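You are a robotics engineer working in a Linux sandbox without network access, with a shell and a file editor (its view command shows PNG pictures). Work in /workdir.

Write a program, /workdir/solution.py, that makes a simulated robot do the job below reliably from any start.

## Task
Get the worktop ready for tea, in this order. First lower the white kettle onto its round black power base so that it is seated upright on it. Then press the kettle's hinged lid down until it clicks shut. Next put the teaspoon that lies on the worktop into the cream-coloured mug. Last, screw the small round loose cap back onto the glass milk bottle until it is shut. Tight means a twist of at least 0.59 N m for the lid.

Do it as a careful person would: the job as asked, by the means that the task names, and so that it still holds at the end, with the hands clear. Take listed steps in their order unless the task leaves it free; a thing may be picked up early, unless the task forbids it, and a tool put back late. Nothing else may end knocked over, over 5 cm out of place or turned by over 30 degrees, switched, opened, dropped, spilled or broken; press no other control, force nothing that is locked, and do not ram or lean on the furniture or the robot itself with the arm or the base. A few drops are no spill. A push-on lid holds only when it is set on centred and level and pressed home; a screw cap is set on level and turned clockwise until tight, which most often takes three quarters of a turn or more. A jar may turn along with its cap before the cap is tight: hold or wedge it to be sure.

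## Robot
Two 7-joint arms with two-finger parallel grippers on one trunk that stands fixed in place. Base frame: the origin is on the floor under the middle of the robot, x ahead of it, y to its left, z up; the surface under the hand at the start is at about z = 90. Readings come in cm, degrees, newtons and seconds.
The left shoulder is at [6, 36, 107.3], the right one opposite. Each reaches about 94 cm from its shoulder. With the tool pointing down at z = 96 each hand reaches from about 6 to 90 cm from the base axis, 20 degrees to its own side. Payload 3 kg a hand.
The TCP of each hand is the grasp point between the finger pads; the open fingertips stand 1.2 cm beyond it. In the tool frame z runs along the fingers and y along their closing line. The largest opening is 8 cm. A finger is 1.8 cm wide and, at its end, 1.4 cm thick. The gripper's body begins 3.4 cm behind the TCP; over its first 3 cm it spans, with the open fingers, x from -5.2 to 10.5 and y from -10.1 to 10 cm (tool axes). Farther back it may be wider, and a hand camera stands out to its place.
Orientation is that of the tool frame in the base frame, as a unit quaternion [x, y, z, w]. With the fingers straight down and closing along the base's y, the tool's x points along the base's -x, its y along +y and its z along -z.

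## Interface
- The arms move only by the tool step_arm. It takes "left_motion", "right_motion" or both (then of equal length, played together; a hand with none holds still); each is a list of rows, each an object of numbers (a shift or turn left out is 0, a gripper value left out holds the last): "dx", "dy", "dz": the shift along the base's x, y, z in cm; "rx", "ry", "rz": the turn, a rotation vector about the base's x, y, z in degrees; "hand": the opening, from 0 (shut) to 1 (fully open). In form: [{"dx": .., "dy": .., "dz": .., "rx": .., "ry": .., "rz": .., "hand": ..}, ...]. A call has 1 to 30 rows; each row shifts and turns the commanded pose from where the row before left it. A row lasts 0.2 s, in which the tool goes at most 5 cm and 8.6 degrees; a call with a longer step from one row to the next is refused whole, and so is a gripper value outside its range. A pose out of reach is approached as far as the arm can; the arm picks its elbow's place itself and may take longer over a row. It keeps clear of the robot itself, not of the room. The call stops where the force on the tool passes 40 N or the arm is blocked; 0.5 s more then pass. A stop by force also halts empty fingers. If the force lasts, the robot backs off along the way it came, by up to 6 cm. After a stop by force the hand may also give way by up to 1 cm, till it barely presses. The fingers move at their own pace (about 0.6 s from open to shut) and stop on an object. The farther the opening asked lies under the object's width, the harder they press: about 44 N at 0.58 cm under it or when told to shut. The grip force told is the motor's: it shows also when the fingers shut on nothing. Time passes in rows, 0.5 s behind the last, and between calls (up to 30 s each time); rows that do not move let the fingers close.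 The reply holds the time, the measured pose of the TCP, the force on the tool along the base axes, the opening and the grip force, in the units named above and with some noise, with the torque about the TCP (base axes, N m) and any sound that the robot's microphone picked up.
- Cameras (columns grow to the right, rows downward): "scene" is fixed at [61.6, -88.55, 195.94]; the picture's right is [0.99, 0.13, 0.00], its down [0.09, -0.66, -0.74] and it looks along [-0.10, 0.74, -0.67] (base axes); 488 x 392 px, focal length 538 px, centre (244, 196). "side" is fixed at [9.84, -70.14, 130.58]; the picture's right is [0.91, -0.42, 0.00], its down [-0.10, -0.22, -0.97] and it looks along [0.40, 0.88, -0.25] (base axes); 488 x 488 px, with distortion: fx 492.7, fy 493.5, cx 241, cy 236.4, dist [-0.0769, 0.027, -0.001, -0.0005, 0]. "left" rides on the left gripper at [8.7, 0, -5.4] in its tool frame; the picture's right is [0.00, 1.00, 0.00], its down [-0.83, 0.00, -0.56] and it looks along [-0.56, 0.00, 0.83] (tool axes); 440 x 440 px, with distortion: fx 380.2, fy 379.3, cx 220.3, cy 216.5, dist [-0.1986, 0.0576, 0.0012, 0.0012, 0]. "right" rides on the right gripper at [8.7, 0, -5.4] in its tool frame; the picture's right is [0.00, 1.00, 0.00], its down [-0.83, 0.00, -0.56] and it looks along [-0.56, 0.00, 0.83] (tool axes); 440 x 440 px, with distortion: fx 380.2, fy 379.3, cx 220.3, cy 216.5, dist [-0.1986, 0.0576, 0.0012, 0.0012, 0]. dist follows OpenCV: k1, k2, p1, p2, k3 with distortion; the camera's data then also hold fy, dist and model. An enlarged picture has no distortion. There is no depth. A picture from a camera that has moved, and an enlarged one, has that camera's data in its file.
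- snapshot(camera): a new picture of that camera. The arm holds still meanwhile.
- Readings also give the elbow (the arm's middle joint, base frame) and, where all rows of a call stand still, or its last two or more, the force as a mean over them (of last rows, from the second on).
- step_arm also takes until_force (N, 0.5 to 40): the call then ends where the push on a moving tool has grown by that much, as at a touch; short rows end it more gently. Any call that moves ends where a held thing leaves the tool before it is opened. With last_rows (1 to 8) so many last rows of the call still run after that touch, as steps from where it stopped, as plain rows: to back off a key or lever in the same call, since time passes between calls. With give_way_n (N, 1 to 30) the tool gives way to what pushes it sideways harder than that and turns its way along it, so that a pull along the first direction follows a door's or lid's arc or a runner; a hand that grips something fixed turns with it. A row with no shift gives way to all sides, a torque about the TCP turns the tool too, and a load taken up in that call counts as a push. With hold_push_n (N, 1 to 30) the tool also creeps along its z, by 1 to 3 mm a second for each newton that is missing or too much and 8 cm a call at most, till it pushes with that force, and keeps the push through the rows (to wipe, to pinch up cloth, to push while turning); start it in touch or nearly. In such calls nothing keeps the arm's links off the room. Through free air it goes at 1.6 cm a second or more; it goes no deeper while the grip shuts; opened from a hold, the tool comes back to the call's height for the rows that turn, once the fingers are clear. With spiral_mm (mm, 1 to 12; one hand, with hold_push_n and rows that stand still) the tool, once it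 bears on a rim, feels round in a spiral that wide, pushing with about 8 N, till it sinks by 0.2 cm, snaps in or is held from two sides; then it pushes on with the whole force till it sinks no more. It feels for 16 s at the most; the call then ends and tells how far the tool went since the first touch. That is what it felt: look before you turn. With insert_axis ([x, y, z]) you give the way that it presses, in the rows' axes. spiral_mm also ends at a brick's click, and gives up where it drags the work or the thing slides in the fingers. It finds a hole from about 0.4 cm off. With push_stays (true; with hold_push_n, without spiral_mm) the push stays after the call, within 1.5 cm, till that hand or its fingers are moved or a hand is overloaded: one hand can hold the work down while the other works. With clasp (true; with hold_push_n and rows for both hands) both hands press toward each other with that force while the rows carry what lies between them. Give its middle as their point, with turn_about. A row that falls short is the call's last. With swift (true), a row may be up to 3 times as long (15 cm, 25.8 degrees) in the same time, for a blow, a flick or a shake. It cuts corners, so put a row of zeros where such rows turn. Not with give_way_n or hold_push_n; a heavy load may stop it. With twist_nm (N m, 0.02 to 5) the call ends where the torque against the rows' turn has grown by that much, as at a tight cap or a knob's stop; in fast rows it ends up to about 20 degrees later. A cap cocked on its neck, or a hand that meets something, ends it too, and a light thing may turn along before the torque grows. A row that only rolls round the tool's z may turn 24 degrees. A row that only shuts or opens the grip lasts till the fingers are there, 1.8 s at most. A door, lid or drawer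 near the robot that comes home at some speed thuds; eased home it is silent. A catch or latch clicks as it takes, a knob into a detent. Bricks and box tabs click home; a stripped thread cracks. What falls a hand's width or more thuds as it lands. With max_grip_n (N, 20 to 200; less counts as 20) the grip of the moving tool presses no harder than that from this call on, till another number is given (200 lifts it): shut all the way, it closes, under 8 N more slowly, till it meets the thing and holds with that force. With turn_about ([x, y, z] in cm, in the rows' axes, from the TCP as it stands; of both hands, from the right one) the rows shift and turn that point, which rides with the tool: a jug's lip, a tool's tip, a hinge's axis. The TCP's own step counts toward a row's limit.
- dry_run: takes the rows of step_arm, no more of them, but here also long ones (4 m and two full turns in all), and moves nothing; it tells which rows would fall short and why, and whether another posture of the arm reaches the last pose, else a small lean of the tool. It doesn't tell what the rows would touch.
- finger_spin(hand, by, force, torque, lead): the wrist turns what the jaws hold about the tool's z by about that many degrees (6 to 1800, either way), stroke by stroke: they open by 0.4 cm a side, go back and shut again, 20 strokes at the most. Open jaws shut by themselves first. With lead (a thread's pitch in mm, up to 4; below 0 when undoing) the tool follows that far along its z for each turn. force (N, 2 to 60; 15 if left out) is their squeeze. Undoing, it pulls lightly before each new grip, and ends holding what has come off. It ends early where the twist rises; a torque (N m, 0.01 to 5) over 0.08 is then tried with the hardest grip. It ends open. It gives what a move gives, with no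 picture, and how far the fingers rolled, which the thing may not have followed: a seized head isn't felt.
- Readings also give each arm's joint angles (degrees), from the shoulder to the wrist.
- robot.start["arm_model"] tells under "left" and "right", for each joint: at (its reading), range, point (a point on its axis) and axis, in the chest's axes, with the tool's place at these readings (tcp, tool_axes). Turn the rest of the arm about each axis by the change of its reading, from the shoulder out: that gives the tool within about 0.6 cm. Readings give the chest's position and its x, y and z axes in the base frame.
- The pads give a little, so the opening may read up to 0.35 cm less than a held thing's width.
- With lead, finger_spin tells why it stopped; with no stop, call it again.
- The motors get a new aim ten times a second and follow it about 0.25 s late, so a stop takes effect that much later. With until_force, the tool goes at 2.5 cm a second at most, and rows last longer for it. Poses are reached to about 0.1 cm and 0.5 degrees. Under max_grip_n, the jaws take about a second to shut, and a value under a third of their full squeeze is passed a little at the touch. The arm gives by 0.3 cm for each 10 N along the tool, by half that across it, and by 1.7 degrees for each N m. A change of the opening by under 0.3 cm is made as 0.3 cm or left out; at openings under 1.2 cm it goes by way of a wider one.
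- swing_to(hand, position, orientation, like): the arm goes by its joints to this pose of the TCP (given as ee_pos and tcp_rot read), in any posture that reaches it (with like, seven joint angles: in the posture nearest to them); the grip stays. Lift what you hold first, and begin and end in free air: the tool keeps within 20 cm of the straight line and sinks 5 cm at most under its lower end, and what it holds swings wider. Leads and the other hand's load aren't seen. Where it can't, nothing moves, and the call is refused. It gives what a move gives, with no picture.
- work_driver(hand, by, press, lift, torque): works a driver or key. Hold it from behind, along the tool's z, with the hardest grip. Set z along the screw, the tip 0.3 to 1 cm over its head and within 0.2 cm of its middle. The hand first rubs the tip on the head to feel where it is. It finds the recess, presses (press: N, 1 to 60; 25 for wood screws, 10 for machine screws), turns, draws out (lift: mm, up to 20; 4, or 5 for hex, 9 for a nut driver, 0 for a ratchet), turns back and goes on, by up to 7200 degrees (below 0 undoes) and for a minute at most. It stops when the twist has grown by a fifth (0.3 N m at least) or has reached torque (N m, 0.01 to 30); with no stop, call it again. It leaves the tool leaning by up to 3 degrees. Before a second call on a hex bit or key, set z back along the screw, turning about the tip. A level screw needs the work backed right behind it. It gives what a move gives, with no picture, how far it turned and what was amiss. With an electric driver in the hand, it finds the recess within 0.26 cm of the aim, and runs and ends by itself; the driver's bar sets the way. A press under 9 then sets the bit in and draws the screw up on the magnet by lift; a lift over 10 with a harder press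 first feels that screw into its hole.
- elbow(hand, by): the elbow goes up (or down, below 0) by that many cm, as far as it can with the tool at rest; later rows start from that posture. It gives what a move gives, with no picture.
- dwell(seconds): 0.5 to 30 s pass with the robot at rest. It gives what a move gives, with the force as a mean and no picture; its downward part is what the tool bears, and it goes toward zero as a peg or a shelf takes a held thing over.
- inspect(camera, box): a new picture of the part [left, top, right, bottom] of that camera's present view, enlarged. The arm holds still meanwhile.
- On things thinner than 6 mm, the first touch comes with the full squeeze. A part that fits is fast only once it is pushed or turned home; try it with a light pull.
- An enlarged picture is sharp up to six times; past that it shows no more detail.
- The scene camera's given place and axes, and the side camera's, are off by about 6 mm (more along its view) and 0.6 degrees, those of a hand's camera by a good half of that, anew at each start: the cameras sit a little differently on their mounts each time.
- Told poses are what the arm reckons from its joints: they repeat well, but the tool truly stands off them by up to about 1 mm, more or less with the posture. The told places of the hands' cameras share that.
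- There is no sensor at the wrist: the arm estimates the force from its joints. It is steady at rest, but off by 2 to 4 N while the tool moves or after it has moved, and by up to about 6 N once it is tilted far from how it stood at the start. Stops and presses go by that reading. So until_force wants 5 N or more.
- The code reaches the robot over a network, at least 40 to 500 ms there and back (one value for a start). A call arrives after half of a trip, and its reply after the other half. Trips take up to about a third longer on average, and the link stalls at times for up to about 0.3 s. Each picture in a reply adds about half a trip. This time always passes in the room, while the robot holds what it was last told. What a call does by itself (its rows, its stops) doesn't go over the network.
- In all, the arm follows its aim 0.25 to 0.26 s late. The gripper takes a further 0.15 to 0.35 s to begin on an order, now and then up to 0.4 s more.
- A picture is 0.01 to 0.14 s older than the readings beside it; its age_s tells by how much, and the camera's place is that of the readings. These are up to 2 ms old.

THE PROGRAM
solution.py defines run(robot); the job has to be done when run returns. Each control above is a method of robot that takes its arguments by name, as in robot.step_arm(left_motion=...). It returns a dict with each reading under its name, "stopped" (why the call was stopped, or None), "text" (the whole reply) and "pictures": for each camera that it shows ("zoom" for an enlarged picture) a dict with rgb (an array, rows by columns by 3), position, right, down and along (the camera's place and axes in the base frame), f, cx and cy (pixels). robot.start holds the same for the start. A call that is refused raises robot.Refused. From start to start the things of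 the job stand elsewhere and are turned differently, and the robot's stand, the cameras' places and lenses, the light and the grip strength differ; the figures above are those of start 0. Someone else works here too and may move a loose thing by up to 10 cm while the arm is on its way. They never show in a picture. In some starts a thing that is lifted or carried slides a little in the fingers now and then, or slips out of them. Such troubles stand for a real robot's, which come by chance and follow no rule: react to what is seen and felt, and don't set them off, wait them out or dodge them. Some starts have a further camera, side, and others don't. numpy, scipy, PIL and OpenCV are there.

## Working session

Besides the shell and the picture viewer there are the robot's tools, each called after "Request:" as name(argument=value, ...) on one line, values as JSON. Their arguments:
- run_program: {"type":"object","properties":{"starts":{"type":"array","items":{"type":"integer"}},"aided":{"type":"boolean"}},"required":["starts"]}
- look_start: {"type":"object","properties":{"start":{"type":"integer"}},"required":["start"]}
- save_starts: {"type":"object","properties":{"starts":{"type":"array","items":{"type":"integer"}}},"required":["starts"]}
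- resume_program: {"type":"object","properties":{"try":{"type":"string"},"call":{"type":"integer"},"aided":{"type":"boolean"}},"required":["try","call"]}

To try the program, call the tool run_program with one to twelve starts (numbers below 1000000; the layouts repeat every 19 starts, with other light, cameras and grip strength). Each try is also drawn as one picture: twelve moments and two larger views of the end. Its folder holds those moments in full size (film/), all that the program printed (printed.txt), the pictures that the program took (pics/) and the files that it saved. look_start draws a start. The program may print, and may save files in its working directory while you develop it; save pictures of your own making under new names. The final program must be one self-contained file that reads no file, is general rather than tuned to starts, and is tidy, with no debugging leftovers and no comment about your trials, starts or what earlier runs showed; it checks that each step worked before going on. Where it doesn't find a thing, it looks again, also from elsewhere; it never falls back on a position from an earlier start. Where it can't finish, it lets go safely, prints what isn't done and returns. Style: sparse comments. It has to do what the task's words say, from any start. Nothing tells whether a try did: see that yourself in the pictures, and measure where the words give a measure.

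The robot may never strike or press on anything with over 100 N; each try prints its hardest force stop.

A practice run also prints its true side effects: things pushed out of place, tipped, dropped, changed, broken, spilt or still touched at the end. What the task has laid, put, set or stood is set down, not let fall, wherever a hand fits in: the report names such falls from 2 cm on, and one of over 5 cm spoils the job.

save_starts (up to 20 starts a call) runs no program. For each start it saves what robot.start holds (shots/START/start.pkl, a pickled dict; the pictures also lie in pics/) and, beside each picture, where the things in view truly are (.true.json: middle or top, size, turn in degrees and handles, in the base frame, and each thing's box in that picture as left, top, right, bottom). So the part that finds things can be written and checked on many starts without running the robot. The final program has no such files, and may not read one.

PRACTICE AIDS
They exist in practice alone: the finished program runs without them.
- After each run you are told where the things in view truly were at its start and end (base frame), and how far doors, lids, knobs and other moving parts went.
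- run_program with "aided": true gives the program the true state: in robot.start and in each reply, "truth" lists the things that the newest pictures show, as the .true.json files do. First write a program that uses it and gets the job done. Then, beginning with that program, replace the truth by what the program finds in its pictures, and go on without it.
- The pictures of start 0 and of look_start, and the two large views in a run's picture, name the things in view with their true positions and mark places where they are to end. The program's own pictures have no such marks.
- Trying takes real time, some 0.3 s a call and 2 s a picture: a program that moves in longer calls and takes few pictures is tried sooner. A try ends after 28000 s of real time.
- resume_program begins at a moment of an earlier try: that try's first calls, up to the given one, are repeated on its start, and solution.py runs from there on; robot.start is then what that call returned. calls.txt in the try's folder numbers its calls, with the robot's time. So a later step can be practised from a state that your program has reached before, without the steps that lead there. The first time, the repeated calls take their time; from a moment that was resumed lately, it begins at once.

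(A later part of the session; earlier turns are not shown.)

```bash
cd /workdir; cat src/g_kitchen.py src/h_carry.py
```

```text
# ---------------------------------------------------------------- going about in the kitchen

POST = (-13, 0, 7, 0, 165)
UNSEEN = Solid([[(-DEPTH - 6, 0), (-300, 0), (0, 33)]])
SURVEY = [(-56, -18, 0), (-18, -20, 0), (-58, -50, 0), (-36, -58, 0), (-58, -80, 0)]


class Kitchen:
    """What is known of the room and its things, and how the arms move and look about in it."""

    def __init__(self, rig):
        self.rig, self.kinds, self.at = rig, dict(KINDS), {}
        self.loose = ["basin", "scale", "timer", "kettle", "base", "mug", "bottle", "cap", "spoon"]
        pictures = [rig.snapshot(hand) for hand in HANDS]
        self.room = settle(pictures, ROOM_EDGES, find_room(pictures), [], 2.4, 60)

    def placed(self, *without):
        return [(pose, self.kinds[name].solid) for name, pose in self.at.items() if name not in without]

    def fixed(self, *without):
        return [(self.room, FURNITURE)] + self.placed(*without)

    def on_worktop(self, poses, margin):
        return place(inv(self.room) @ poses)[..., 0] > margin - DEPTH

    def task(self, name):
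        return Task(self.kinds[name].solid, self.at[name])

    def space(self, hand, *without, opening=None, load=(), posture=None, beside=None, extra=()):
        """Room for a hand, some things left out; by default for the arms and fingers as they stand."""
        rig, other = self.rig, partner(hand)
        beside = rig.joints(other) if beside is None else beside
        centres, radii = rig.arms[other].balls(beside[None], np.vstack([HAND_BALLS, finger_balls(8)]))
        robot = Solid(cylinders=[POST], balls=np.c_[centres[0], radii + 0.5])
        return Space(rig.arms[hand], rig.joints(hand) if posture is None else posture,
                     [*self.fixed(*without), (np.eye(4), robot), *extra], (self.room, WORKTOP),
                     rig.opening(hand) if opening is None else opening, load)

    def hands_for(self, point):
        return sorted(HANDS, key=lambda hand: norm(self.rig.arms[hand].shoulder - point))

    def reach(self, hand, plans, space=None):
        """Takes the arm to the posture of the first plan to which there is a way; gives that plan."""
        space = space or self.space(hand)
        for plan in plans[:4]:
            route = space.route(plan.posture)
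            if route:
                self.rig.travel(hand, route)
                return plan
        raise Trouble(f"there is no free way for the {hand} arm")

    def park(self, *hands):
        for hand in hands:
            postures = REST + np.outer([40, 25, 10, 0], np.eye(7)[0]) * (1 if hand == "left" else -1)
            best = postures[np.argmax(np.minimum(self.space(hand).clearance(postures), 5))]
            if np.abs(self.rig.joints(hand) - best).max() > 8:
                self.reach(hand, [Plan(0, best, 0)])

    def viewpoints(self, hand, point, distance, space, steep=(55, 88), merit=None):
        """Postures in which the hand's camera has a free view of a point."""
        n = 400
        pitch = draw(*steep, n)
        axes = turn(UP, draw(0, 360, n)) @ turn(LEFT, 90 + pitch) @ turn(UP, draw(0, 360, n))
        eyes = backed(frame(point, axes), distance * draw(0.9, 1.2, n))
        sight = point + np.linspace(0.3, 1, 14)[:, None, None] * (place(eyes) - point)
        blocks = [item for item in space.obstacles if item[1] is not UNSEEN and norm(place(item[0]) - point) > 1]
        merit = 0.4 * np.minimum(distance_to(blocks, sight).min(0), 8) + 0.02 * pitch
        return space.sift((eyes @ inv(self.rig.mounts[hand]))[:, None], merit=merit, need=2.5, thrift=0.02)

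    def view(self, hand, point, distance, space=None, **options):
        space = space or self.space(hand)
        self.reach(hand, self.viewpoints(hand, point, distance, space, **options), space)
        return self.rig.snapshot(hand)

    def recognise(self, chart, name):
        pose, score = find(chart, self.kinds[name], self.room, self.placed(name))
        if score >= self.kinds[name].least:
            self.at[name] = pose
        return score >= self.kinds[name].least

    def survey(self):
        """Looks over the whole worktop from high up, and again from elsewhere for what is missing."""
        if self.at:
            self.park(*HANDS)
        pictures, missing = [], self.loose
        for spread in (0, 6, 10):
            for point in apply(self.room, SURVEY + level(RNG.normal(0, spread, (len(SURVEY), 3)))):
                hand = self.hands_for(point)[0]
                with suppress(Trouble):
                    pictures.append(self.view(hand, point, 52, self.space(hand, extra=[(self.room, UNSEEN)])))
            self.room = settle(pictures, ROOM_EDGES, self.room, [], 1.6, 60)
            chart = Chart(pictures, self.room, (-DEPTH - 8, 6), (-125, 6), 4)
            missing = [name for name in missing if not self.recognise(chart, name)]
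            if not missing:
                break
        self.park(*HANDS)

    def locate(self, name):
        """Finds a thing anew from close by."""
        if name not in self.at:
            raise Trouble(f"the {name} is not to be found")
        height, spot = self.kinds[name].key[:, 2].mean(), upright(place(self.at[name]), yaw_of(self.room))
        hand, pictures = self.hands_for(place(spot))[0], []
        self.park(partner(hand))
        for distance in (24, 32, 40):
            pictures.append(self.view(hand, place(spot) + 0.5 * height * UP, distance + 0.8 * height))
            if self.recognise(Chart(pictures, spot, (-22, 22), (-22, 22), 5), name):
                return
        raise Trouble(f"the {name} is no longer where it was")

    def confirm(self, hand, name):
        """Checks from where the hand is that a thing still stands in its place, and measures it once more."""
        pictures, kind, others = [self.rig.snapshot(hand)], self.kinds[name], self.placed(name)
        pose = fit(pictures, kind, self.at[name], others, 0.8)
        if likeness(pictures, kind, pose, self.room, others) < 0.8 * kind.least:
            raise Trouble(f"the {name} is no longer where it was")
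        self.at[name] = pose
        return pose


# ---------------------------------------------------------------- carrying upright things

# Tool poses in the thing's frame, the opening to come with, and the range of widths that mean a hold.
Grasp = namedtuple("Grasp", "poses opening widths")
Carry = namedtuple("Carry", "grasp track posture score")


def by_handle(n):
    side = RNG.choice([-1, 1], n)
    return Grasp(tool_pose((9, 0, 18), 180 + side * draw(48, 75, n), 90, RNG.choice([-90, 90], n)), 4.6, (1.9, 3.1))


def by_rim(n):
    side = RNG.choice([-1, 1], n)
    poses = tool_pose(xyz(0, 6.05 * side, 17.9), 0, draw(-5, 30, n), RNG.choice([0, 180], n))
    return Grasp(frame(place(poses), turn(AHEAD, 5 * side) @ poses[:, :3, :3]), 4.0, (0.1, 1.0))


def by_neck(n):
    return Grasp(tool_pose((0, 0, 16), draw(0, 360, n), draw(35, 75, n), RNG.choice([0, 180], n)), 7.0, (3.2, 4.9))


def tracks(start, goal, swing, lift, bow):
    """Ways for a thing: straight up, over on a bow while it turns by swing, and straight down."""
    part = np.linspace(0, 1, 12)[:, None]
    a, b = (np.broadcast_to(point, (len(swing), 3))[:, None] for point in (place(start), goal))
    way = a + part * (b - a) + 4 * part * (1 - part) * bow[:, None, None] * np.cross(UP, b - a)
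    points = np.concatenate([a, level(way, TOP + lift[:, None]), b], 1)
    part = np.r_[0, part[:, 0], 1]
    lead = RNG.normal(0, 15 + 0.15 * np.abs(swing))[:, None] * 4 * part * (1 - part)
    return upright(points, yaw_of(start)[..., None] + swing[:, None] * part + lead)


def either_way(swing):
    """Turns of nearly a half circle may go the other way round."""
    swing = wrap(swing)
    return swing - 360 * np.sign(swing) * (np.abs(swing) > draw(110, 250, len(swing)))


def rebased(track, start, goal):
    """The track, bent a little so that it runs from the pose start to the point goal."""
    part = np.r_[0, np.linspace(0, 1, len(track) - 2), 1]
    shift = np.outer(1 - part, place(start) - place(track[0])) + np.outer(part, goal - place(track[-1]))
    return upright(place(track) + shift, yaw_of(track) + (1 - part) * wrap(yaw_of(start) - yaw_of(track[0])))


class Porter(Kitchen):
    """Takes hold of things, and carries the upright ones low over the worktop."""

    def room_around(self, name, poses):
        """The gap that a thing at each of the poses would have to all else."""
        shell = self.kinds[name].solid.shell
        return (distance_to(self.fixed(name), apply(poses, shell[:, :3])) - shell[:, 3]).min(-1)

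    def carries(self, hand, name, grasp, track, merit=0.0):
        """Ranks the ways of carrying a thing, one for each pair of a grasp pose and a track."""
        held = track @ grasp.poses[:, None]
        paths = np.concatenate([chain(backed(held[:, 0], 9), (held[:, 0], 3))[:, :-1], held,
                                blend(held[:, -1], backed(held[:, -1], 8), 3)], 1)
        poses, solid = np.pad(track, ((0, 0), (3, 3), (0, 0), (0, 0)), "edge"), self.kinds[name].solid
        space = self.space(hand, name, opening=grasp.opening)
        index = space.passable(paths, Task(solid, poses))[:1000]
        gap = self.room_around(name, track[index, 1:-1])
        fine = gap.min(1) > np.minimum(0.8, gap[:, [0, -1]].min(1).clip(0.1) - 0.3)
        index, gap = index[fine], gap[fine]
        merit = (np.broadcast_to(merit, len(track))[index] + 0.5 * np.minimum(gap, 3).mean(1) + np.minimum(gap.min(1), 2)
                 - 0.25 * (place(track)[index, 1, 2] - TOP))
        return [Carry(grasp._replace(poses=grasp.poses[index[k]]), track[index[k]], posture, score)
                for k, posture, score in space.sift(paths[index], Task(solid, poses[index]), merit, tries=1500)]

    def aim(self, hand, name):
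        """Measures a thing from where the hand waits; the plan holds only if it has hardly moved."""
        planned = self.at[name]
        pose = self.confirm(hand, name)
        if norm(place(pose) - place(planned)) > 1.5 or norm(turn_between(planned, pose)) > 12:
            raise Trouble(f"the {name} has been moved")
        return pose

    def check_hold(self, hand, name, widths):
        if not widths[0] <= self.rig.opening(hand) <= widths[1]:
            raise Trouble(f"the {hand} hand does not hold the {name}")

    def take(self, hand, name, tool, grasp):
        """Goes in to the tool pose and grips; leaves again if that fails."""
        rig, outside = self.rig, self.rig.pose(hand)
        try:
            rig.move(hand, np.array([backed(tool, 6), tool]), until_force=8)
            rig.grip(hand, 0)
            self.check_hold(hand, name, grasp.widths)
        except Trouble:
            rig.grip(hand, grasp.opening)
            rig.glide(hand, outside)
            raise

    def let_go(self, hand, opening):
        self.rig.grip(hand, opening)
        self.rig.move(hand, backed(self.rig.pose(hand), 8), 1.5, ease=3)

    def set_down(self, hand, tool, weight):
        """Lowers the load at the tool pose until it bears; tells how far above that pose this was."""
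        self.rig.glide(hand, lifted(tool, -1.0), 0.2, until_force=weight + 4)
        return place(self.rig.pose(hand))[2] - place(tool)[2]

    def carry(self, hand, plans, name, weight, last_look=None):
        """Carries a thing by the best plan; if that fails on the way, the thing is put back."""
        rig = self.rig
        rig.grip(hand, plans[0].grasp.opening)
        grasp, track, *_ = self.reach(hand, plans)
        track = rebased(track, self.aim(hand, name), place(track[-1]))
        self.take(hand, name, track[0] @ grasp.poses, grasp)
        way = track @ inv(track[0]) @ rig.pose(hand)
        try:
            rig.move(hand, way[1], 0.6, ease=3)
            rig.move(hand, way[2:-1], 1.8, 5.0, ease=6)
            self.check_hold(hand, name, grasp.widths)
            if last_look:
                shift = last_look(track[-2])
                way[-2:], track[-1] = shifted(way[-2:], shift), shifted(track[-1], shift)
                rig.move(hand, way[-2], 0.4, ease=2)
            self.at[name] = track[-1]
            return self.set_down(hand, way[-1], weight)
        except Trouble:
            here = np.argmin(norm(place(way[1:-1]) - place(rig.pose(hand))) + norm(turn_between(way[1:-1], rig.pose(hand))))
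            if grasp.widths[0] <= rig.opening(hand) <= grasp.widths[1]:
                rig.glide(hand, way[1:here + 2][::-1], 1.8, 5.0, ease=6)
                self.set_down(hand, way[0], weight)
            else:
                self.at[name] = upright(level(place(track[here + 1]), TOP), yaw_of(track[here + 1]))
            raise
        finally:
            self.let_go(hand, grasp.opening)

    def laden(self, hand, name, held):
        shell = self.kinds[name].solid.shell
        return self.space(hand, name, load=np.c_[apply(inv(held), shell[:, :3]), shell[:, 3]])

    @contextmanager
    def holding(self, hand, name, grasp, plans):
        """Picks a small thing up and gives the tool's pose in its frame; after trouble it is laid down again."""
        rig = self.rig
        rig.grip(hand, grasp.opening)
        plan = self.reach(hand, plans)
        pose = self.aim(hand, name)
        tool = pose @ grasp.poses
        above, held = lifted(tool, 8), grasp.poses
        try:
            rig.move(hand, np.array([lifted(tool, 5), lifted(tool, 0.8)]), until_force=8)
            if name == "spoon":
                self.set_down(hand, tool, 1)
                tool = lifted(rig.pose(hand), 0.12)
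            rig.move(hand, tool, 0.3)
            rig.grip(hand, 0)
            self.check_hold(hand, name, grasp.widths)
            rig.snapshot(hand)
            held = inv(pose) @ rig.pose(hand)
            del self.at[name]
            rig.move(hand, above, 1.5, ease=2)
            self.check_hold(hand, name, grasp.widths)
            yield held
        except Trouble:
            if name not in self.at and grasp.widths[0] <= rig.opening(hand) <= grasp.widths[1]:
                rig.glide(hand, lifted(rig.pose(hand), 4), 1.0, until_force=8)
                self.reach(hand, [plan], self.laden(hand, name, held))
                rig.glide(hand, lifted(tool, 1.5), until_force=6)
                self.set_down(hand, tool, 1)
                self.at[name] = pose
            rig.grip(hand, grasp.opening)
            rig.glide(hand, lifted(rig.pose(hand), 6), until_force=8)
            raise
```

```bash
cd /workdir; cat src/i_job.py
```

```text
# ---------------------------------------------------------------- the job

SEAT = 1.7
SPOON_TIP, SPOON_OPENING, SPOON_WIDTHS = np.array([7.0, 0, 1.0]), 3.0, (0.25, 1.4)
CAP_HOLD, MOUTH, TIGHT = 1.4, 19.8, 0.59
CAPPING_ROOM = Solid(cylinders=[*KINDS["bottle"].solid.cylinders, (0, 0, 5, 18.8, 23), (0, 0, 12, 22.5, 34), (0, 0, 8, 34, 60)])


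def spoon_grips(along, lean, skew=0, roll=180):
    """Tool poses in the spoon's frame, with the fingertips just over the worktop."""
    height = 0.1 + 1.2 * np.cos(np.radians(lean)) + 0.9 * np.abs(np.sin(np.radians(lean)))
    return tool_pose(xyz(along, 0, height), skew, lean, roll)


class Tea(Porter):
    home = None

    # ------------------------------------------------------------ kettle

    def seatings(self, hand, stands, n=3000):
        """Ways of carrying the kettle onto its base; stands(yaws) gives where it starts for each final yaw."""
        seat, grasp = place(self.at["base"]) + SEAT * UP, by_handle(1500)
        ends = upright(seat, yaw_of(self.room) + 180 + draw(-110, 110, 1500))[:, None]
        tools = (ends @ grasp.poses[:, None])[:, 0]
        plans = self.space(hand, "kettle", opening=grasp.opening).sift(
            chain(backed(tools, 8), (tools, 2)), Task(self.kinds["kettle"].solid, ends))
        if not plans:
            raise Trouble("the kettle's base is out of reach")
        index = RNG.choice([plan.index for plan in plans], n)
        yaws = yaw_of(ends[index, 0])
        starts = stands(yaws)
        swing = either_way(yaws - yaw_of(starts))
        track = tracks(starts, seat, swing, RNG.choice([3.8, 3.8, 7.8, 11.0], n), RNG.normal(0, 0.2, n))
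        return self.carries(hand, "kettle", grasp._replace(poses=grasp.poses[index]), track, -0.004 * np.abs(swing))

    def turnings(self, hand, n=1500):
        """Ways of turning the kettle on the worktop so that it can then be carried by its handle."""
        kettle = self.at["kettle"]

        def stands(yaws):
            poses = upright(place(kettle) + level(RNG.normal(0, 7, (4, len(yaws), 3))), yaws + RNG.normal(0, 50, len(yaws)))
            free = [(self.room_around("kettle", row) > 2.5) & self.on_worktop(row, 9) for row in poses]
            return poses[np.argmax(free, 0), np.arange(len(yaws))]

        onward = [plan for plan in self.seatings(hand, stands)
                  if self.room_around("kettle", plan.track[0]) > 2.5 and self.on_worktop(plan.track[0], 9)][:30]
        if not onward:
            return []
        goals = np.resize([plan.track[0] for plan in onward], (n, 4, 4))
        swing = either_way(yaw_of(goals) - yaw_of(kettle))
        track = tracks(kettle, place(goals), swing, RNG.choice([2.2, 3.2], n), RNG.normal(0, 0.3, n))
        merit = np.resize([plan.score for plan in onward], n) - 0.008 * np.abs(swing)
        return (self.carries(hand, "kettle", by_handle(n), track, merit)
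                or self.carries(hand, "kettle", by_rim(n), track, merit))

    def seat_kettle(self):
        hand = self.hands_for(place(self.at["base"]))[0]
        self.locate("base")
        self.locate("kettle")
        plans = self.seatings(hand, lambda _: self.at["kettle"])
        if not plans:
            plans = self.turnings(hand)
            if not plans:
                raise Trouble("there is no way to take the kettle")
            self.carry(hand, plans, "kettle", 9)
            self.locate("kettle")
            plans = self.seatings(hand, lambda _: self.at["kettle"])
        if not plans:
            raise Trouble("there is no way to carry the kettle to its base")
        print("seat", self.carry(hand, plans, "kettle", 9))
        self.confirm(hand, "kettle")
        self.loose = [name for name in self.loose if name not in ("kettle", "base")]

    # ------------------------------------------------------------ lid

    def finger_ways(self, hand, tips, spread, lid_angle, merit=0.0):
        """Paths that take the shut fingers' tips through rows of points in the kettle's frame; with their plans."""
        n = len(tips)
        axes = tool_pose((0, 0, 0), 180 + draw(-spread, spread, n), draw(15, 78, n), draw(0, 360, n))[:, None, :3, :3]
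        paths = self.at["kettle"] @ backed(frame(tips, axes), 1.0)
        task = Task(kettle_kind(lid_angle).solid, self.at["kettle"])
        return paths, self.space(hand, "kettle", opening=0).sift(paths, task, merit, 1200, thrift=0.02)

    def lid_pushes(self, hand):
        return self.finger_ways(hand, np.tile(polyline([(13, 0, 28.6), (4, 0, 28.6)], 3), (800, 1, 1)), 100, 55)

    def lid_presses(self, hand, n=1500):
        """Presses on the knob or, where that is out of reach, on the lid beside it."""
        spots = xyz(draw(-3, 2.5, n), RNG.choice([-3.6, 3.6], n), 20.4)
        spots[::3] = apply(lid_frame(0), KNOB)
        return self.finger_ways(hand, spots[:, None] + np.outer([5, 2.5, 0], UP), 180, 0, spots[:, 2] - 0.3 * spots[:, 0])

    def shut_lid(self):
        rig, hand = self.rig, self.hands_for(place(self.at["kettle"]))[0]
        rig.grip(hand, 0)
        paths, plans = self.lid_pushes(hand)
        rig.glide(hand, paths[self.reach(hand, plans).index], 0.5, until_force=7)
        self.kinds["kettle"] = kettle_kind(0)
        paths, plans = self.lid_presses(hand)
        path = paths[self.reach(hand, plans).index]
        print("press", rig.glide(hand, lifted(path[-1], -1), 0.3, until_force=7), place(rig.pose(hand)) - place(path[-1]))
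        rig.move(hand, path[0])
        print(rig.sounds.count("click"))
        self.locate("kettle")

    # ------------------------------------------------------------ spoon

    def spoon_picks(self, hand, spoons, grips, merit=0.0):
        paths = chain(lifted(spoons @ grips, 8), (spoons @ grips, 3))
        task = Task(KINDS["spoon"].solid, spoons[..., None, :, :])
        return self.space(hand, "spoon", opening=SPOON_OPENING).sift(paths, task, merit)

    def spoon_drops(self, hand, grip, posture=None, n=200):
        """Paths that stand the spoon in the mug, bowl first, and then leave it; with their plans."""
        azimuth = draw(0, 360, n)
        tips = frame(place(self.at["mug"]) + 1.6 * heading(azimuth) + 0.6 * UP, turn(UP, azimuth) @ turn(LEFT, draw(70, 82, n)))
        tools = tips @ frame(-SPOON_TIP) @ grip
        paths = chain(lifted(tools, 12), (tools, 4), (lifted(backed(tools, 4), 5), 2))
        return paths, self.space(hand, "spoon", "mug", opening=3, posture=posture).sift(paths, self.task("mug"), thrift=0.01)

    def plan_spoon(self, n=600):
        """The hand, its grip and its plan for picking the spoon up so that it can go into the mug."""
        along, lean = draw(-5, -3, n), draw(0, 45, n)
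        grips = spoon_grips(along, lean)
        merit = -0.03 * np.abs(lean - 25) - 0.4 * np.abs(along + 3.6)
        picks = [(hand, plan) for hand in HANDS for plan in self.spoon_picks(hand, self.at["spoon"], grips, merit)[:40:4]]
        options = []
        for hand, pick in picks:
            drops = self.spoon_drops(hand, grips[pick.index], pick.posture)[1]
            options += [(pick.score + drop.score, hand, grips[pick.index], pick) for drop in drops[:1]]
        return max(options, key=lambda option: option[0])[1:] if options else None

    def spoon_shifts(self, n=2000):
        """The hand and its plans for laying a hemmed-in spoon where it can be gripped well."""
        spoon = self.at["spoon"]
        goals = upright(place(spoon) + level(RNG.normal(0, 12, (n, 3))), draw(0, 360, n))
        goals = goals[(self.room_around("spoon", goals) > 4) & self.on_worktop(goals, 10)]
        for hand in self.hands_for(place(spoon)):
            plans = self.spoon_picks(hand, goals, spoon_grips(-3.6, 25))[:40]
            if plans:
                ends, skew = np.resize(goals[[plan.index for plan in plans]], (n, 4, 4)), draw(-35, 35, n)
                grasp = Grasp(lifted(spoon_grips(draw(-2, 1.5, n), draw(-55, 55, n), skew, RNG.choice([0, 180], n)), 0.2), 4.0, SPOON_WIDTHS)
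                swing = wrap(yaw_of(ends) - yaw_of(spoon) - skew)
                track = tracks(spoon, place(ends), swing, np.full(n, 3.0), RNG.normal(0, 0.2, n))
                plans = self.carries(hand, "spoon", grasp, track, -0.03 * np.abs(skew))
            if plans:
                return hand, plans
        raise Trouble("there is no way to take the spoon")

    def put_spoon(self):
        rig = self.rig
        for name in ("mug", "spoon"):
            self.locate(name)
        self.park(*HANDS)
        choice = self.plan_spoon()
        if not choice:
            self.carry(*self.spoon_shifts(), "spoon", 0)
            self.locate("spoon")
            self.park(*HANDS)
            choice = self.plan_spoon()
        if not choice:
            raise Trouble("there is no way to get the spoon into the mug")
        hand, grip, pick = choice
        with self.holding(hand, "spoon", Grasp(grip, SPOON_OPENING, SPOON_WIDTHS), [pick]) as held:
            paths, plans = self.spoon_drops(hand, held)
            path = paths[self.reach(hand, plans, self.laden(hand, "spoon", held)).index]
            mug = self.at["mug"]
            path = shifted(path, place(self.aim(hand, "mug")) - place(mug))
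            self.check_hold(hand, "spoon", SPOON_WIDTHS)
            rig.move(hand, np.array([path[0], lifted(path[4], 1.5)]), 1.0, until_force=6)
            print("spoon", self.set_down(hand, path[4], 1))
            rig.grip(hand, SPOON_OPENING)
            rig.move(hand, path[5:], 1.0, ease=2)
        self.kinds["mug"] = mug_kind(True)
        self.loose.remove("spoon")
        rig.snapshot(hand)

    # ------------------------------------------------------------ bottle

    def holds(self, hand, stands, merit):
        """Paths on which a hand takes the bottle's body at each of the stands, with their plans."""
        n = len(stands)
        tools = backed(tool_pose(lifted(stands, draw(5, 7.5, n))[:, :3, 3], draw(0, 360, n), draw(82, 91, n), 180), 0.6)
        paths = chain(backed(tools, 9), (tools, 3))
        task = Task(CAPPING_ROOM, stands[:, None])
        return paths, self.space(hand, "bottle", opening=8).sift(paths, task, merit=merit, tries=1500)

    def cap_picks(self, hand, **setting):
        tools = tool_pose(place(self.at["cap"]) + CAP_HOLD * UP, np.arange(0, 360, 10.0))
        paths = chain(lifted(tools, 8), (tools, 3))
        return paths, self.space(hand, "cap", "bottle", opening=6.5, **setting).sift(paths, self.task("cap"))

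    def twists(self, hand, stand, sweep, **setting):
        """Paths that come down on the bottle's mouth and turn clockwise by the sweep, with their plans."""
        rolls = np.arange(0, 360, 10.0)[:, None] - np.r_[0, 0, np.arange(0, sweep + 1, 20.0)]
        heights = np.r_[MOUTH + 5, MOUTH + 2.5, np.full(rolls.shape[1] - 2, MOUTH)]
        paths = tool_pose(place(stand) + heights[:, None] * UP, rolls)
        return paths, self.space(hand, "bottle", "cap", opening=5.6, **setting).sift(paths, thrift=0.008)

    def bottle_moves(self, start, goal, n=500):
        """The hand and its plans for carrying the bottle from one pose to another."""
        for hand in self.hands_for((place(start) + place(goal)) / 2):
            swing = wrap(yaw_of(goal) - yaw_of(start)) + draw(-8, 8, n)
            track = tracks(start, place(goal), swing, RNG.choice([1.5, 3.2, 3.2], n), RNG.normal(0, 0.25, n))
            plans = self.carries(hand, "bottle", by_neck(n), track)
            if plans:
                return hand, plans
        return None

    def plan_capping(self):
        """A stand for the bottle at which one hand can hold it and the other can screw the cap on."""
        bottle, n = self.at["bottle"], 1200
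        stands = self.room @ frame(xyz(draw(6 - DEPTH, -44, n), draw(-100, -20, n), 0))
        stands = upright(place(stands), yaw_of(bottle))
        stands = np.concatenate([stands[self.room_around("bottle", stands) > 3], np.tile(bottle, (80, 1, 1))])
        stands = stands[norm(place(stands) - place(self.at["cap"])) > 13]
        way = norm(place(stands) - place(bottle))
        options = []
        for holder in HANDS:
            paths, plans = self.holds(holder, stands, 3.0 * (way == 0) - 0.03 * way)
            best = {plan.index: plan for plan in plans[::-1]}
            options += [(plan.score, holder, plan, paths[plan.index]) for plan in best.values()]
        for _, holder, plan, path in sorted(options, key=lambda option: -option[0])[:60]:
            stand, capper = stands[plan.index], partner(holder)
            posture = self.rig.arms[holder].solve(path[-1:], plan.posture[None])[0][0]
            setting = {"beside": posture, "extra": [(stand, KINDS["bottle"].solid)]}
            if self.twists(capper, stand, 160, beside=posture)[1] and self.cap_picks(capper, **setting)[1]:
                move = way[plan.index] > 0 and self.bottle_moves(bottle, stand)
                if move is not None:
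                    return holder, plan, path, stand, move
        raise Trouble("there is no place where the bottle can be capped")

    def screw(self, hand, start, sweep):
        """Turns the cap in strokes from the tool pose start, until the wrist feels that it is tight."""
        rig, axis = self.rig, frame(place(self.at["bottle"]))
        twists, strain = [], 0
        for _ in range(int(900 // sweep) + 1):
            turned = 0
            while turned < sweep - 3:
                easy = len(twists) < 4 or max(twists[-3:]) - np.median(twists[:8]) < 0.25
                step = min(15 if easy else 5, sweep - turned)
                goal = axis @ upright((0, 0, 0), -step) @ inv(axis) @ rig.pose(hand)
                rig.move(hand, goal, 1, 5 if easy else 2.5, **({"hold_push_n": 6} if easy else {}))
                turned, strain = turned + step, strain + step * (not easy)
                twists.append(rig.read[hand + "_wrist_torque"][2])
                print("twist", turned, twists[-1], place(rig.pose(hand)), rig.opening(hand), rig.read[hand + "_force"])
                if twists[-1] - np.median(twists[:8]) > TIGHT + 0.25 or strain > 90:
                    return max(twists) - np.median(twists[:8])
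            rig.grip(hand, 5.6)
            rig.move(hand, axis @ upright((0, 0, 0), np.linspace(0, sweep, 9)[1:]) @ inv(axis) @ rig.pose(hand), 1, 8)
            rig.grip(hand, 0)
        return 0

    def cap_bottle(self):
        rig = self.rig
        for name in ("cap", "bottle"):
            self.locate(name)
        self.park(*HANDS)
        if self.home is None:
            self.home = self.at["bottle"]
        holder, plan, path, stand, move = self.plan_capping()
        capper = partner(holder)
        if move:
            self.carry(*move, "bottle", 4)
            self.park(capper)
        rig.grip(holder, 8)
        self.reach(holder, [plan])
        tool = shifted(path[-1], place(self.aim(holder, "bottle")) - place(stand))
        self.take(holder, "bottle", tool, Grasp(None, 8, (6.5, 7.6)))
        try:
            paths, plans = self.cap_picks(capper)
            if not plans:
                raise Trouble("there is no way to take the cap")
            grip = inv(self.at["cap"]) @ paths[plans[0].index, -1]
            with self.holding(capper, "cap", Grasp(grip, 6.5, (3.9, 4.6)), plans[:1]) as held:
                for sweep in (310, 260, 160):
                    paths, plans = self.twists(capper, self.at["bottle"], sweep)
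                    if plans:
                        break
                path = paths[self.reach(capper, plans, self.laden(capper, "cap", held)).index]
                self.at["cap"] = rig.pose(capper) @ inv(held)
                bottle = self.confirm(capper, "bottle")
                cap = self.confirm(capper, "cap")
                del self.at["cap"]
                tool = shifted(rig.pose(capper), level(place(bottle) - place(cap)))
                tool = frame(level(place(tool), TOP + MOUTH), tool[:3, :3])
                rig.move(capper, lifted(tool, 2), 1.0)
                rig.snapshot(capper)
                print("cap", self.set_down(capper, tool, 2))
                print("tight", self.screw(capper, tool, sweep))
                rig.grip(capper, 5.6)
                rig.move(capper, lifted(rig.pose(capper), 6))
            self.loose.remove("cap")
            rig.snapshot(capper)
            self.park(capper)
        finally:
            self.let_go(holder, 8)

    def return_bottle(self):
        if norm(place(self.at["bottle"]) - place(self.home)) > 2:
            self.park(*HANDS)
            move = self.bottle_moves(self.at["bottle"], self.home)
            if not move:
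                raise Trouble("there is no way to put the bottle back")
            self.carry(*move, "bottle", 4)


def run(robot):
    tea = Tea(Rig(robot))
    steps = [(tea.seat_kettle, True), (tea.shut_lid, False), (tea.put_spoon, True), (tea.cap_bottle, True), (tea.return_bottle, False)]
    for step, look_first in steps:
        for attempt in range(3):
            try:
                if look_first or attempt:
                    tea.survey()
                step()
                break
            except Trouble as trouble:
                print("TROUBLE", step.__name__, trouble)
    tea.park(*HANDS)
```

```bash
cd /workdir; cat tools/devtail.py tools/rv.py tools/vz.py tools/fake.py; cat /tmp/t1.py /tmp/p1.py
```

```text
# ================================================================ development only
import json as _json, time as _time, traceback as _tb
np.set_printoptions(precision=2, suppress=True, linewidth=220)
_NAMES = {'kettle': 'kettle', 'base': 'kettle base', 'mug': 'mug', 'spoon': 'teaspoon', 'bottle': 'glass milk bottle', 'cap': 'lid', 'timer': 'kitchen timer'}
_T, _META, _STATE = {}, [], {'n': 0, 'tag': '', 't': 0, 'k': None, 'calls': 0}


def _true(name):
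    t = _T.get(_NAMES.get(name))
    if t is None:
        return None
    c = np.array(t.get('centre', t.get('top')), float)
    y = t.get('yaw', 0)
    c[2] = t['foot_top_z'][0] if 'foot_top_z' in t else c[2] - 1.7
    return upright(c - {'kettle': 3.1, 'mug': 1.9}.get(name, 0) * heading(y), y)


def _err(k, name, pose):
    t = _true(name)
    if t is None or pose is None:
        return 'at %s' % (None if pose is None else np.r_[place(pose), yaw_of(pose)])
    return 'err %s yaw %.1f tilt %s%s' % (place(pose) - place(t), wrap(yaw_of(pose) - yaw_of(t)) * k.kinds[name].turns, _T[_NAMES[name]].get('tilt'), ' XXX' if norm(level(place(pose) - place(t))) > 1.5 else '')


_out, _print = open('log.txt', 'w'), print


def print(*a, **k):
    _print(*a, file=_out, flush=True)


def _log(*a):
    print('[%5.1f #%d p%d]' % (_STATE['t'], _STATE['calls'], _STATE['n']), *a, flush=True)


def _patch(cls, name):
    def deco(f):
        old = getattr(cls, name)
        setattr(cls, name, lambda self, *a, **k: f(old, self, *a, **k))
    return deco


@_patch(Rig, 'call')
def _(old, self, name, **k):
    _STATE['calls'] += 1
    r = old(self, name, **k)
    _STATE['t'] = r.get('t', _STATE['t'])
    for t in r.get('truth') or []:
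        p = _T.get(t['name'])
        if p and 'now' in t and abs(t['now'] - p['now']) > 1:
            _log('   truth:', t['name'], p['now'], '->', t['now'])
        if p and t['name'] in _NAMES.values() and norm(np.subtract(t.get('centre', t.get('top')), p.get('centre', p.get('top')))) > 1 and name == 'snapshot':
            _log('   truth: moved', t['name'], p.get('centre', p.get('top')), '->', t.get('centre', t.get('top')), t.get('yaw'), t.get('tilt'))
        _T[t['name']] = t
    if (r.get('stopped') and not (k.get('until_force') and 'as much as was asked' in r['stopped'] and len(_STATE.get('down', '')))) or r.get('heard'):
        _log('   ', name, 'stopped:', (r.get('stopped') or '')[:110], 'heard:', r.get('heard'))
    return r


@_patch(Rig, 'snapshot')
def _(old, self, hand):
    p = old(self, hand)
    tool = self.pose(hand)
    k = _STATE['k']
    _STATE['n'] += 1
    _META.append(dict(hand=hand, tool=tool.tolist(), mount=self.mounts[hand].tolist(), opening=self.opening(hand), tag=_STATE['tag'], t=_STATE['t'],
                      truth=self.read.get('truth'), at={n: v.tolist() for n, v in k.at.items()} if k else {}, room=k.room.tolist() if k else None))
    _json.dump(_META, open('meta.json', 'w'))
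    return p


@_patch(Kitchen, '__init__')
def _(old, self, rig):
    for t in rig.read.get('truth') or []:
        _T[t['name']] = t
    old(self, rig)
    _STATE['k'] = self
    _log('room', place(self.room), yaw_of(self.room))


@_patch(Kitchen, 'survey')
def _(old, self, *a):
    _STATE['tag'] = 'survey'
    r = old(self, *a)
    _log('surveyed; room', place(self.room), yaw_of(self.room), r)
    _STATE['tag'] = ''
    return r


@_patch(Kitchen, 'locate')
def _(old, self, name, *a, **k):
    _STATE['tag'] = 'locate ' + name
    r = old(self, name, *a, **k)
    _STATE['tag'] = ''
    return r


_find, _like = find, likeness


def likeness(*a, **k):
    _STATE['like'] = _like(*a, **k)
    return _STATE['like']


def find(chart, kind, *a, **k):
    pose, score = _find(chart, kind, *a, **k)
    K = _STATE['k']
    name = next((n for n in K.kinds if K.kinds[n] is kind), None)
    _log('find', name, '%.2f' % score, _err(K, name, pose))
    if OVERRIDE and _true(name) is not None:
        return _true(name), 1.0
    return pose, score


@_patch(Kitchen, 'confirm')
def _(old, self, hand, name, *a, **k):
    _STATE['tag'] = 'confirm ' + name
    try:
        pose = old(self, hand, name, *a, **k)
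        _log('confirm', name, '%.2f' % _STATE['like'], _err(self, name, pose))
    except Trouble:
        _log('confirm', name, '%.2f' % _STATE['like'], 'FAILED; expected', _err(self, name, self.at.get(name)))
        if not OVERRIDE:
            raise
    finally:
        _STATE['tag'] = ''
    if OVERRIDE and _true(name) is not None:
        t = _true(name)
        pose = self.at[name] = t if self.kinds[name].turns else upright(place(t), yaw_of(self.at[name]))
    return pose


@_patch(Kitchen, 'reach')
def _(old, self, hand, plans, *a):
    p = old(self, hand, plans, *a)
    if p.score:
        _log('reach', hand, 'n', len(plans), 'score %.1f' % p.score, p.posture.round(), 'off %.1f' % np.abs(self.rig.joints(hand) - p.posture).max())
    return p


@_patch(Rig, 'grip')
def _(old, self, hand, opening, *a):
    w = old(self, hand, opening, *a)
    if opening == 0:
        _log('grip', hand, w, self.read[hand + '_finger_force'], place(self.pose(hand)))
    return w


@_patch(Porter, 'set_down')
def _(old, self, hand, *a, **k):
    _STATE['down'] = 'x'
    r = old(self, hand, *a, **k)
    _STATE['down'] = ''
    _log('set_down', hand, '%.2f' % r, self.rig.read[hand + '_force'], self.rig.read[hand + '_wrist_torque'], self.rig.opening(hand))
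    return r


@_patch(Porter, 'carry')
def _(old, self, hand, plans, name, *a, **k):
    t = plans[0].track
    _log('carry', name, hand, 'from', place(t[0]), 'yaw', yaw_of(t[[0, -1]]).round(), 'to', place(t[-1]), 'lift %.1f' % (place(t[1])[2] - TOP), 'grasp z', plans[0].grasp.poses[:3, 2], place(plans[0].grasp.poses))
    return old(self, hand, plans, name, *a, **k)


for _n in ('seat_kettle', 'shut_lid', 'put_spoon', 'cap_bottle', 'return_bottle'):
    def _wrap(n):
        old = getattr(Tea, n)

        def step(self, *a):
            _log('=====', n)
            try:
                return old(self, *a)
            except Trouble as e:
                _log('TROUBLE', e)
                raise
        step.__name__, step.__doc__ = n, old.__doc__
        setattr(Tea, n, step)
    _wrap(_n)
import sys; sys.path.insert(0,'/workdir/tools')
from vz import *
import os
def run_dir(r): return glob.glob(f'/workdir/runs/{int(r):03d}_*')[0]
class Run:
    def __init__(s,r):
        s.dir=run_dir(r); s.meta=json.load(open(s.dir+'/meta.json')); s.start=int(s.dir.split('start')[1])
        s.files=sorted(f for f in glob.glob(s.dir+'/pics/*.png') if not os.path.basename(f).startswith('000_'))[-len(s.meta):]
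        s.room=np.array(s.meta[-1]['room']) if s.meta[-1]['room'] else None
    def pic(s,i):
        m=s.meta[i]; d=raw(s.files[i]); T=np.array(m['tool']); p=Picture(d,T@np.array(m['mount'])); p.rgb=d['rgb']; p.data=d; p.tool=T
        for side in(-1,1): p.blank(apply(T,(FINGER_HULL+[0,m['opening']/2,0])*[1,side,1]))
        return p
    def things(s,i):
        th={}
        for m in s.meta[:i+1]:
            for t in m['truth'] or []: th[t['name']]=t
        return th
    def truth(s,i): return true_poses(s.things(i))
    def at(s,i): return {n:np.array(v) for n,v in s.meta[i]['at'].items()}
    def tagged(s,t): return [i for i,m in enumerate(s.meta) if m['tag']==t]
def show(p,items,k=1,label=''):
    im=cv2.resize(bright(p.rgb),None,fx=k,fy=k,interpolation=cv2.INTER_CUBIC)
    for kind,pose in items:
        pts,_=traced(p,kind.outline,pose,[(pose,kind.solid)]); overlay(None,p.pixels(apply(pose,pts)),k,im=im)
    cv2.putText(im,label,(4,16),0,0.55,(0,255,255),1); return im
import sys; sys.path.insert(0,'/workdir/tools')
from core import *
from grid import grid
import pickle,json,glob,time
np.set_printoptions(precision=2,suppress=True,linewidth=200)
def load(s): return pickle.load(open(f'/workdir/shots/{s}/start.pkl','rb'))
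def truth(s):
    th={}
    for f in glob.glob(f'/workdir/shots/{s}/pics/*.true.json'):
        for t in json.load(open(f))['things']: th[t['name']]=t
    return th
def raw(path):
    p=json.load(open(path[:-4]+'.json')); p['rgb']=cv2.imread(path)[:,:,::-1].copy(); return p
def bright(rgb,g=.65): return (255*(rgb[:,:,::-1]/255.)**g).astype(np.uint8).copy()
def overlay(rgb,pix,k=2,col=(0,255,0),im=None):
    if im is None: im=cv2.resize(bright(rgb),None,fx=k,fy=k,interpolation=cv2.INTER_CUBIC)
    for u in pix.reshape(-1,2): cv2.circle(im,tuple(((u+.5)*k*16-8).astype(int).tolist()),8,col,-1,cv2.LINE_AA,4)
    return im
def save(ims,cols,size=None,name='a'): cv2.imwrite(f'/workdir/viz/{name}.png',grid(ims,cols,size))
TIMER={0:(69,48),1:(69,53),2:(64,58),3:(69,53),4:(64,48),6:(69,48),7:(74,48),8:(69,53),9:(69,53),10:(69,48),11:(74,48),12:(74,53),13:(74,48),14:(69,53),16:(64,48),17:(64,48),18:(69,53)}
def true_room(s):
    s%=19
    return (upright([44,124.2,90],45) if s in(5,15) else upright([TIMER[s][0]+40.5,TIMER[s][1]+7.5,90],0))@frame([0,1.4,0])
def tool(d,h): return frame(d[h+'_ee_pos'],Rotation.from_quat(d[h+'_tcp_rot']).as_matrix())
def startpics(d):
    out=[]
    for h in HANDS:
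        data=d['pictures'][h]; T=tool(d,h); m=true_mount(data,inv(T)@camera_pose(data),8); p=Picture(data,T@m); p.rgb=data['rgb']
        for s in(-1,1): p.blank(apply(T,(FINGER_HULL+[0,4,0])*[1,s,1]))
        out.append(p)
    for c in('scene','side'):
        if c in d['pictures']: data=d['pictures'][c]; p=Picture(data,camera_pose(data)); p.rgb=data['rgb']; out.append(p)
    return out
def plane(p,F,axes,ur,vr,ppc,step=2,at=(0,0,0)):
    U,V=np.meshgrid(np.arange(ur[0],ur[1],1/ppc),np.arange(vr[1],vr[0],-1/ppc))
    P=np.zeros(U.shape+(3,))+at; P[...,axes[0]]=U; P[...,axes[1]]=V
    m=p.pixels(apply(F,P)).astype(np.float32); im=bright(cv2.remap(p.rgb,m,None,cv2.INTER_CUBIC)); o=im.copy()
    for a in np.arange(np.ceil(ur[0]/step)*step,ur[1]+.01,step):
        x=int(round((a-ur[0])*ppc)); cv2.line(o,(x,0),(x,o.shape[0]),(0,255,255),1); cv2.putText(im,'%g'%a,(x+1,10),0,0.35,(255,255,0),1)
    for a in np.arange(np.ceil(vr[0]/step)*step,vr[1]+.01,step):
        y=int(round((vr[1]-a)*ppc)); cv2.line(o,(0,y),(o.shape[1],y),(0,255,255),1); cv2.putText(im,'%g'%a,(0,y-1),0,0.35,(255,255,0),1)
    return cv2.addWeighted(im,0.82,o,0.18,0)

NAMES={'kettle':'kettle','base':'kettle base','mug':'mug','spoon':'teaspoon','bottle':'glass milk bottle','cap':'lid','timer':'kitchen timer'}
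def true_poses(th,room=None):
    out={}
    for n,k in NAMES.items():
        if k not in th: continue
        t=th[k]; c=np.array(t.get('centre',t.get('top')),float); y=t.get('yaw',0)
        c[2]=t['foot_top_z'][0] if 'foot_top_z' in t else c[2]-1.7
        out[n]=upright(c-{'kettle':3.1,'mug':1.9}.get(n,0)*heading(y),y)
    if room is not None:
        out.setdefault('cap',room@frame([-54.5,-73.9,0])); out.setdefault('timer',room@frame([-40.5,-8.9,0])); out['basin']=room@frame([-28,-93.2,0]); out['scale']=room@frame([-34.3,-41.9,0])
    return out
import sys; sys.path.insert(0,'/workdir/tools')
from vz import *
class FRig:
    def __init__(s,d):
        s.arms={h:Arm(d['arm_model'][h],np.array(d['chest position']),h=='left') for h in HANDS}
        s.q={h:np.array(d[h+'_joint angles']) for h in HANDS}; s.w={h:8 for h in HANDS}
        s.mounts={h:inv(tool(d,h))@camera_pose(d['pictures'][h]) for h in HANDS}; s.way=0
    def joints(s,h): return s.q[h]
    def opening(s,h): return s.w[h]
    def pose(s,h): return s.arms[h].pose(s.q[h])
    def travel(s,h,r): s.q[h]=r[-1]; s.last=len(r); s.way+=sum(np.abs(b-a).max() for a,b in zip(r,r[1:]))
    def snapshot(s,h): return None
def world(s):
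    d=load(s); k=Tea.__new__(Tea); k.rig=FRig(d); k.kinds=dict(KINDS); k.room=true_room(s); k.at=true_poses(truth(s),k.room)
    for n in k.at: k.at[n]=upright(level(place(k.at[n]),TOP),yaw_of(k.at[n]))
    return k
import sys; sys.path.insert(0,'/workdir/tools')
from vz import *
for s in range(20):
    d=load(s); t0=time.time(); P=startpics(d); R=find_room(P); E0=inv(true_room(s))@R; R=settle(P[:2],ROOM_EDGES,R,[],2.4,60); E=inv(true_room(s))@R
    print(s,'room',place(E0)[:2],yaw_of(E0).round(1),place(E)[:2],yaw_of(E).round(1),end=' ')
    tp=true_poses(truth(s),true_room(s)); ch=Chart(P[:2],R,(-DEPTH-8,6),(-120,6),4)
    print('%.1f'%(time.time()-t0))
    for n,k in KINDS.items():
        t0=time.time(); pose,q=find(ch,k,R,[])
        e=norm(place(pose)-place(tp[n])) if pose is not None else 99
        print('   %s %.2f e%.2f y%.0f%s'%(n,q,e,wrap(yaw_of(pose)-yaw_of(tp[n]))*k.turns,' XXX' if e>2 else ''),end=' |')
    print()
import sys; sys.path.insert(0,'/workdir/tools')
from fake import *
for s in map(int,sys.argv[1:]):
    k=world(s); t=time.time(); k.park(*HANDS); print(s,'park',k.rig.q['left'][0],k.rig.q['right'][0],end=' | ')
    h='left'; p=k.seatings(h,lambda _:k.at['kettle']); print('seat',len(p),'%.1f'%(p[0].score if p else -9),'%.1fs'%(time.time()-t),end=' | ')
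    if not p:
        p=k.turnings(h); print('turn',len(p),end=' ')
        if p:
            print(p[0].grasp.opening,'%.1f'%p[0].score,'yaw',yaw_of(p[0].track[[0,-1]]).round(),end=' ');k.reach(h,p); k.at['kettle']=p[0].track[-1]; p=k.seatings(h,lambda _:k.at['kettle']); print('seat',len(p),'%.1f'%(p[0].score if p else -9),'%.1fs'%(time.time()-t),end=' | ')
    if not p: print(); continue
    k.reach(h,p); print('lift %.1f yaw %.0f route %d'%(place(p[0].track[1])[2]-90,yaw_of(inv(k.room)@p[0].track[-1]),k.rig.last),end=' | '); k.at['kettle']=p[0].track[-1]; k.park(h)
    print('lid',len(k.lid_pushes(h)[1]),len(k.lid_presses(h)[1]),end=' | '); k.kinds['kettle']=kettle_kind(0)
    t=time.time()
    r=k.plan_spoon()
    if not r:
        try:
            hand,p=k.spoon_shifts(); print('SHIFT',hand,len(p),'%.1f'%p[0].score,end=' '); k.at['spoon']=p[0].track[-1]@upright((0,0,0),bearing(p[0].grasp.poses[:3,1]*np.sign(p[0].grasp.poses[1,1]))-90); r=k.plan_spoon()
        except Trouble: pass
    if r: hand,grip,pick=r; print('spoon',hand,'lean %.0f'%np.degrees(np.arctan2(grip[0,2],-grip[2,2])),'%.1f'%(pick.score),'%.1fs'%(time.time()-t),end=' | ')
    else: print('SPOON FAIL',end=' | ')
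    del k.at['spoon']; k.kinds['mug']=mug_kind(True); t=time.time()
    try:
        holder,plan,path,stand,move=k.plan_capping(); print('cap',holder,'%.1f'%plan.score,place(inv(k.room)@stand)[:2].round(),move and (move[0],len(move[1]),int(move[1][0].score)),'%.1fs'%(time.time()-t))
    except Trouble as e: print('CAP FAIL')
```

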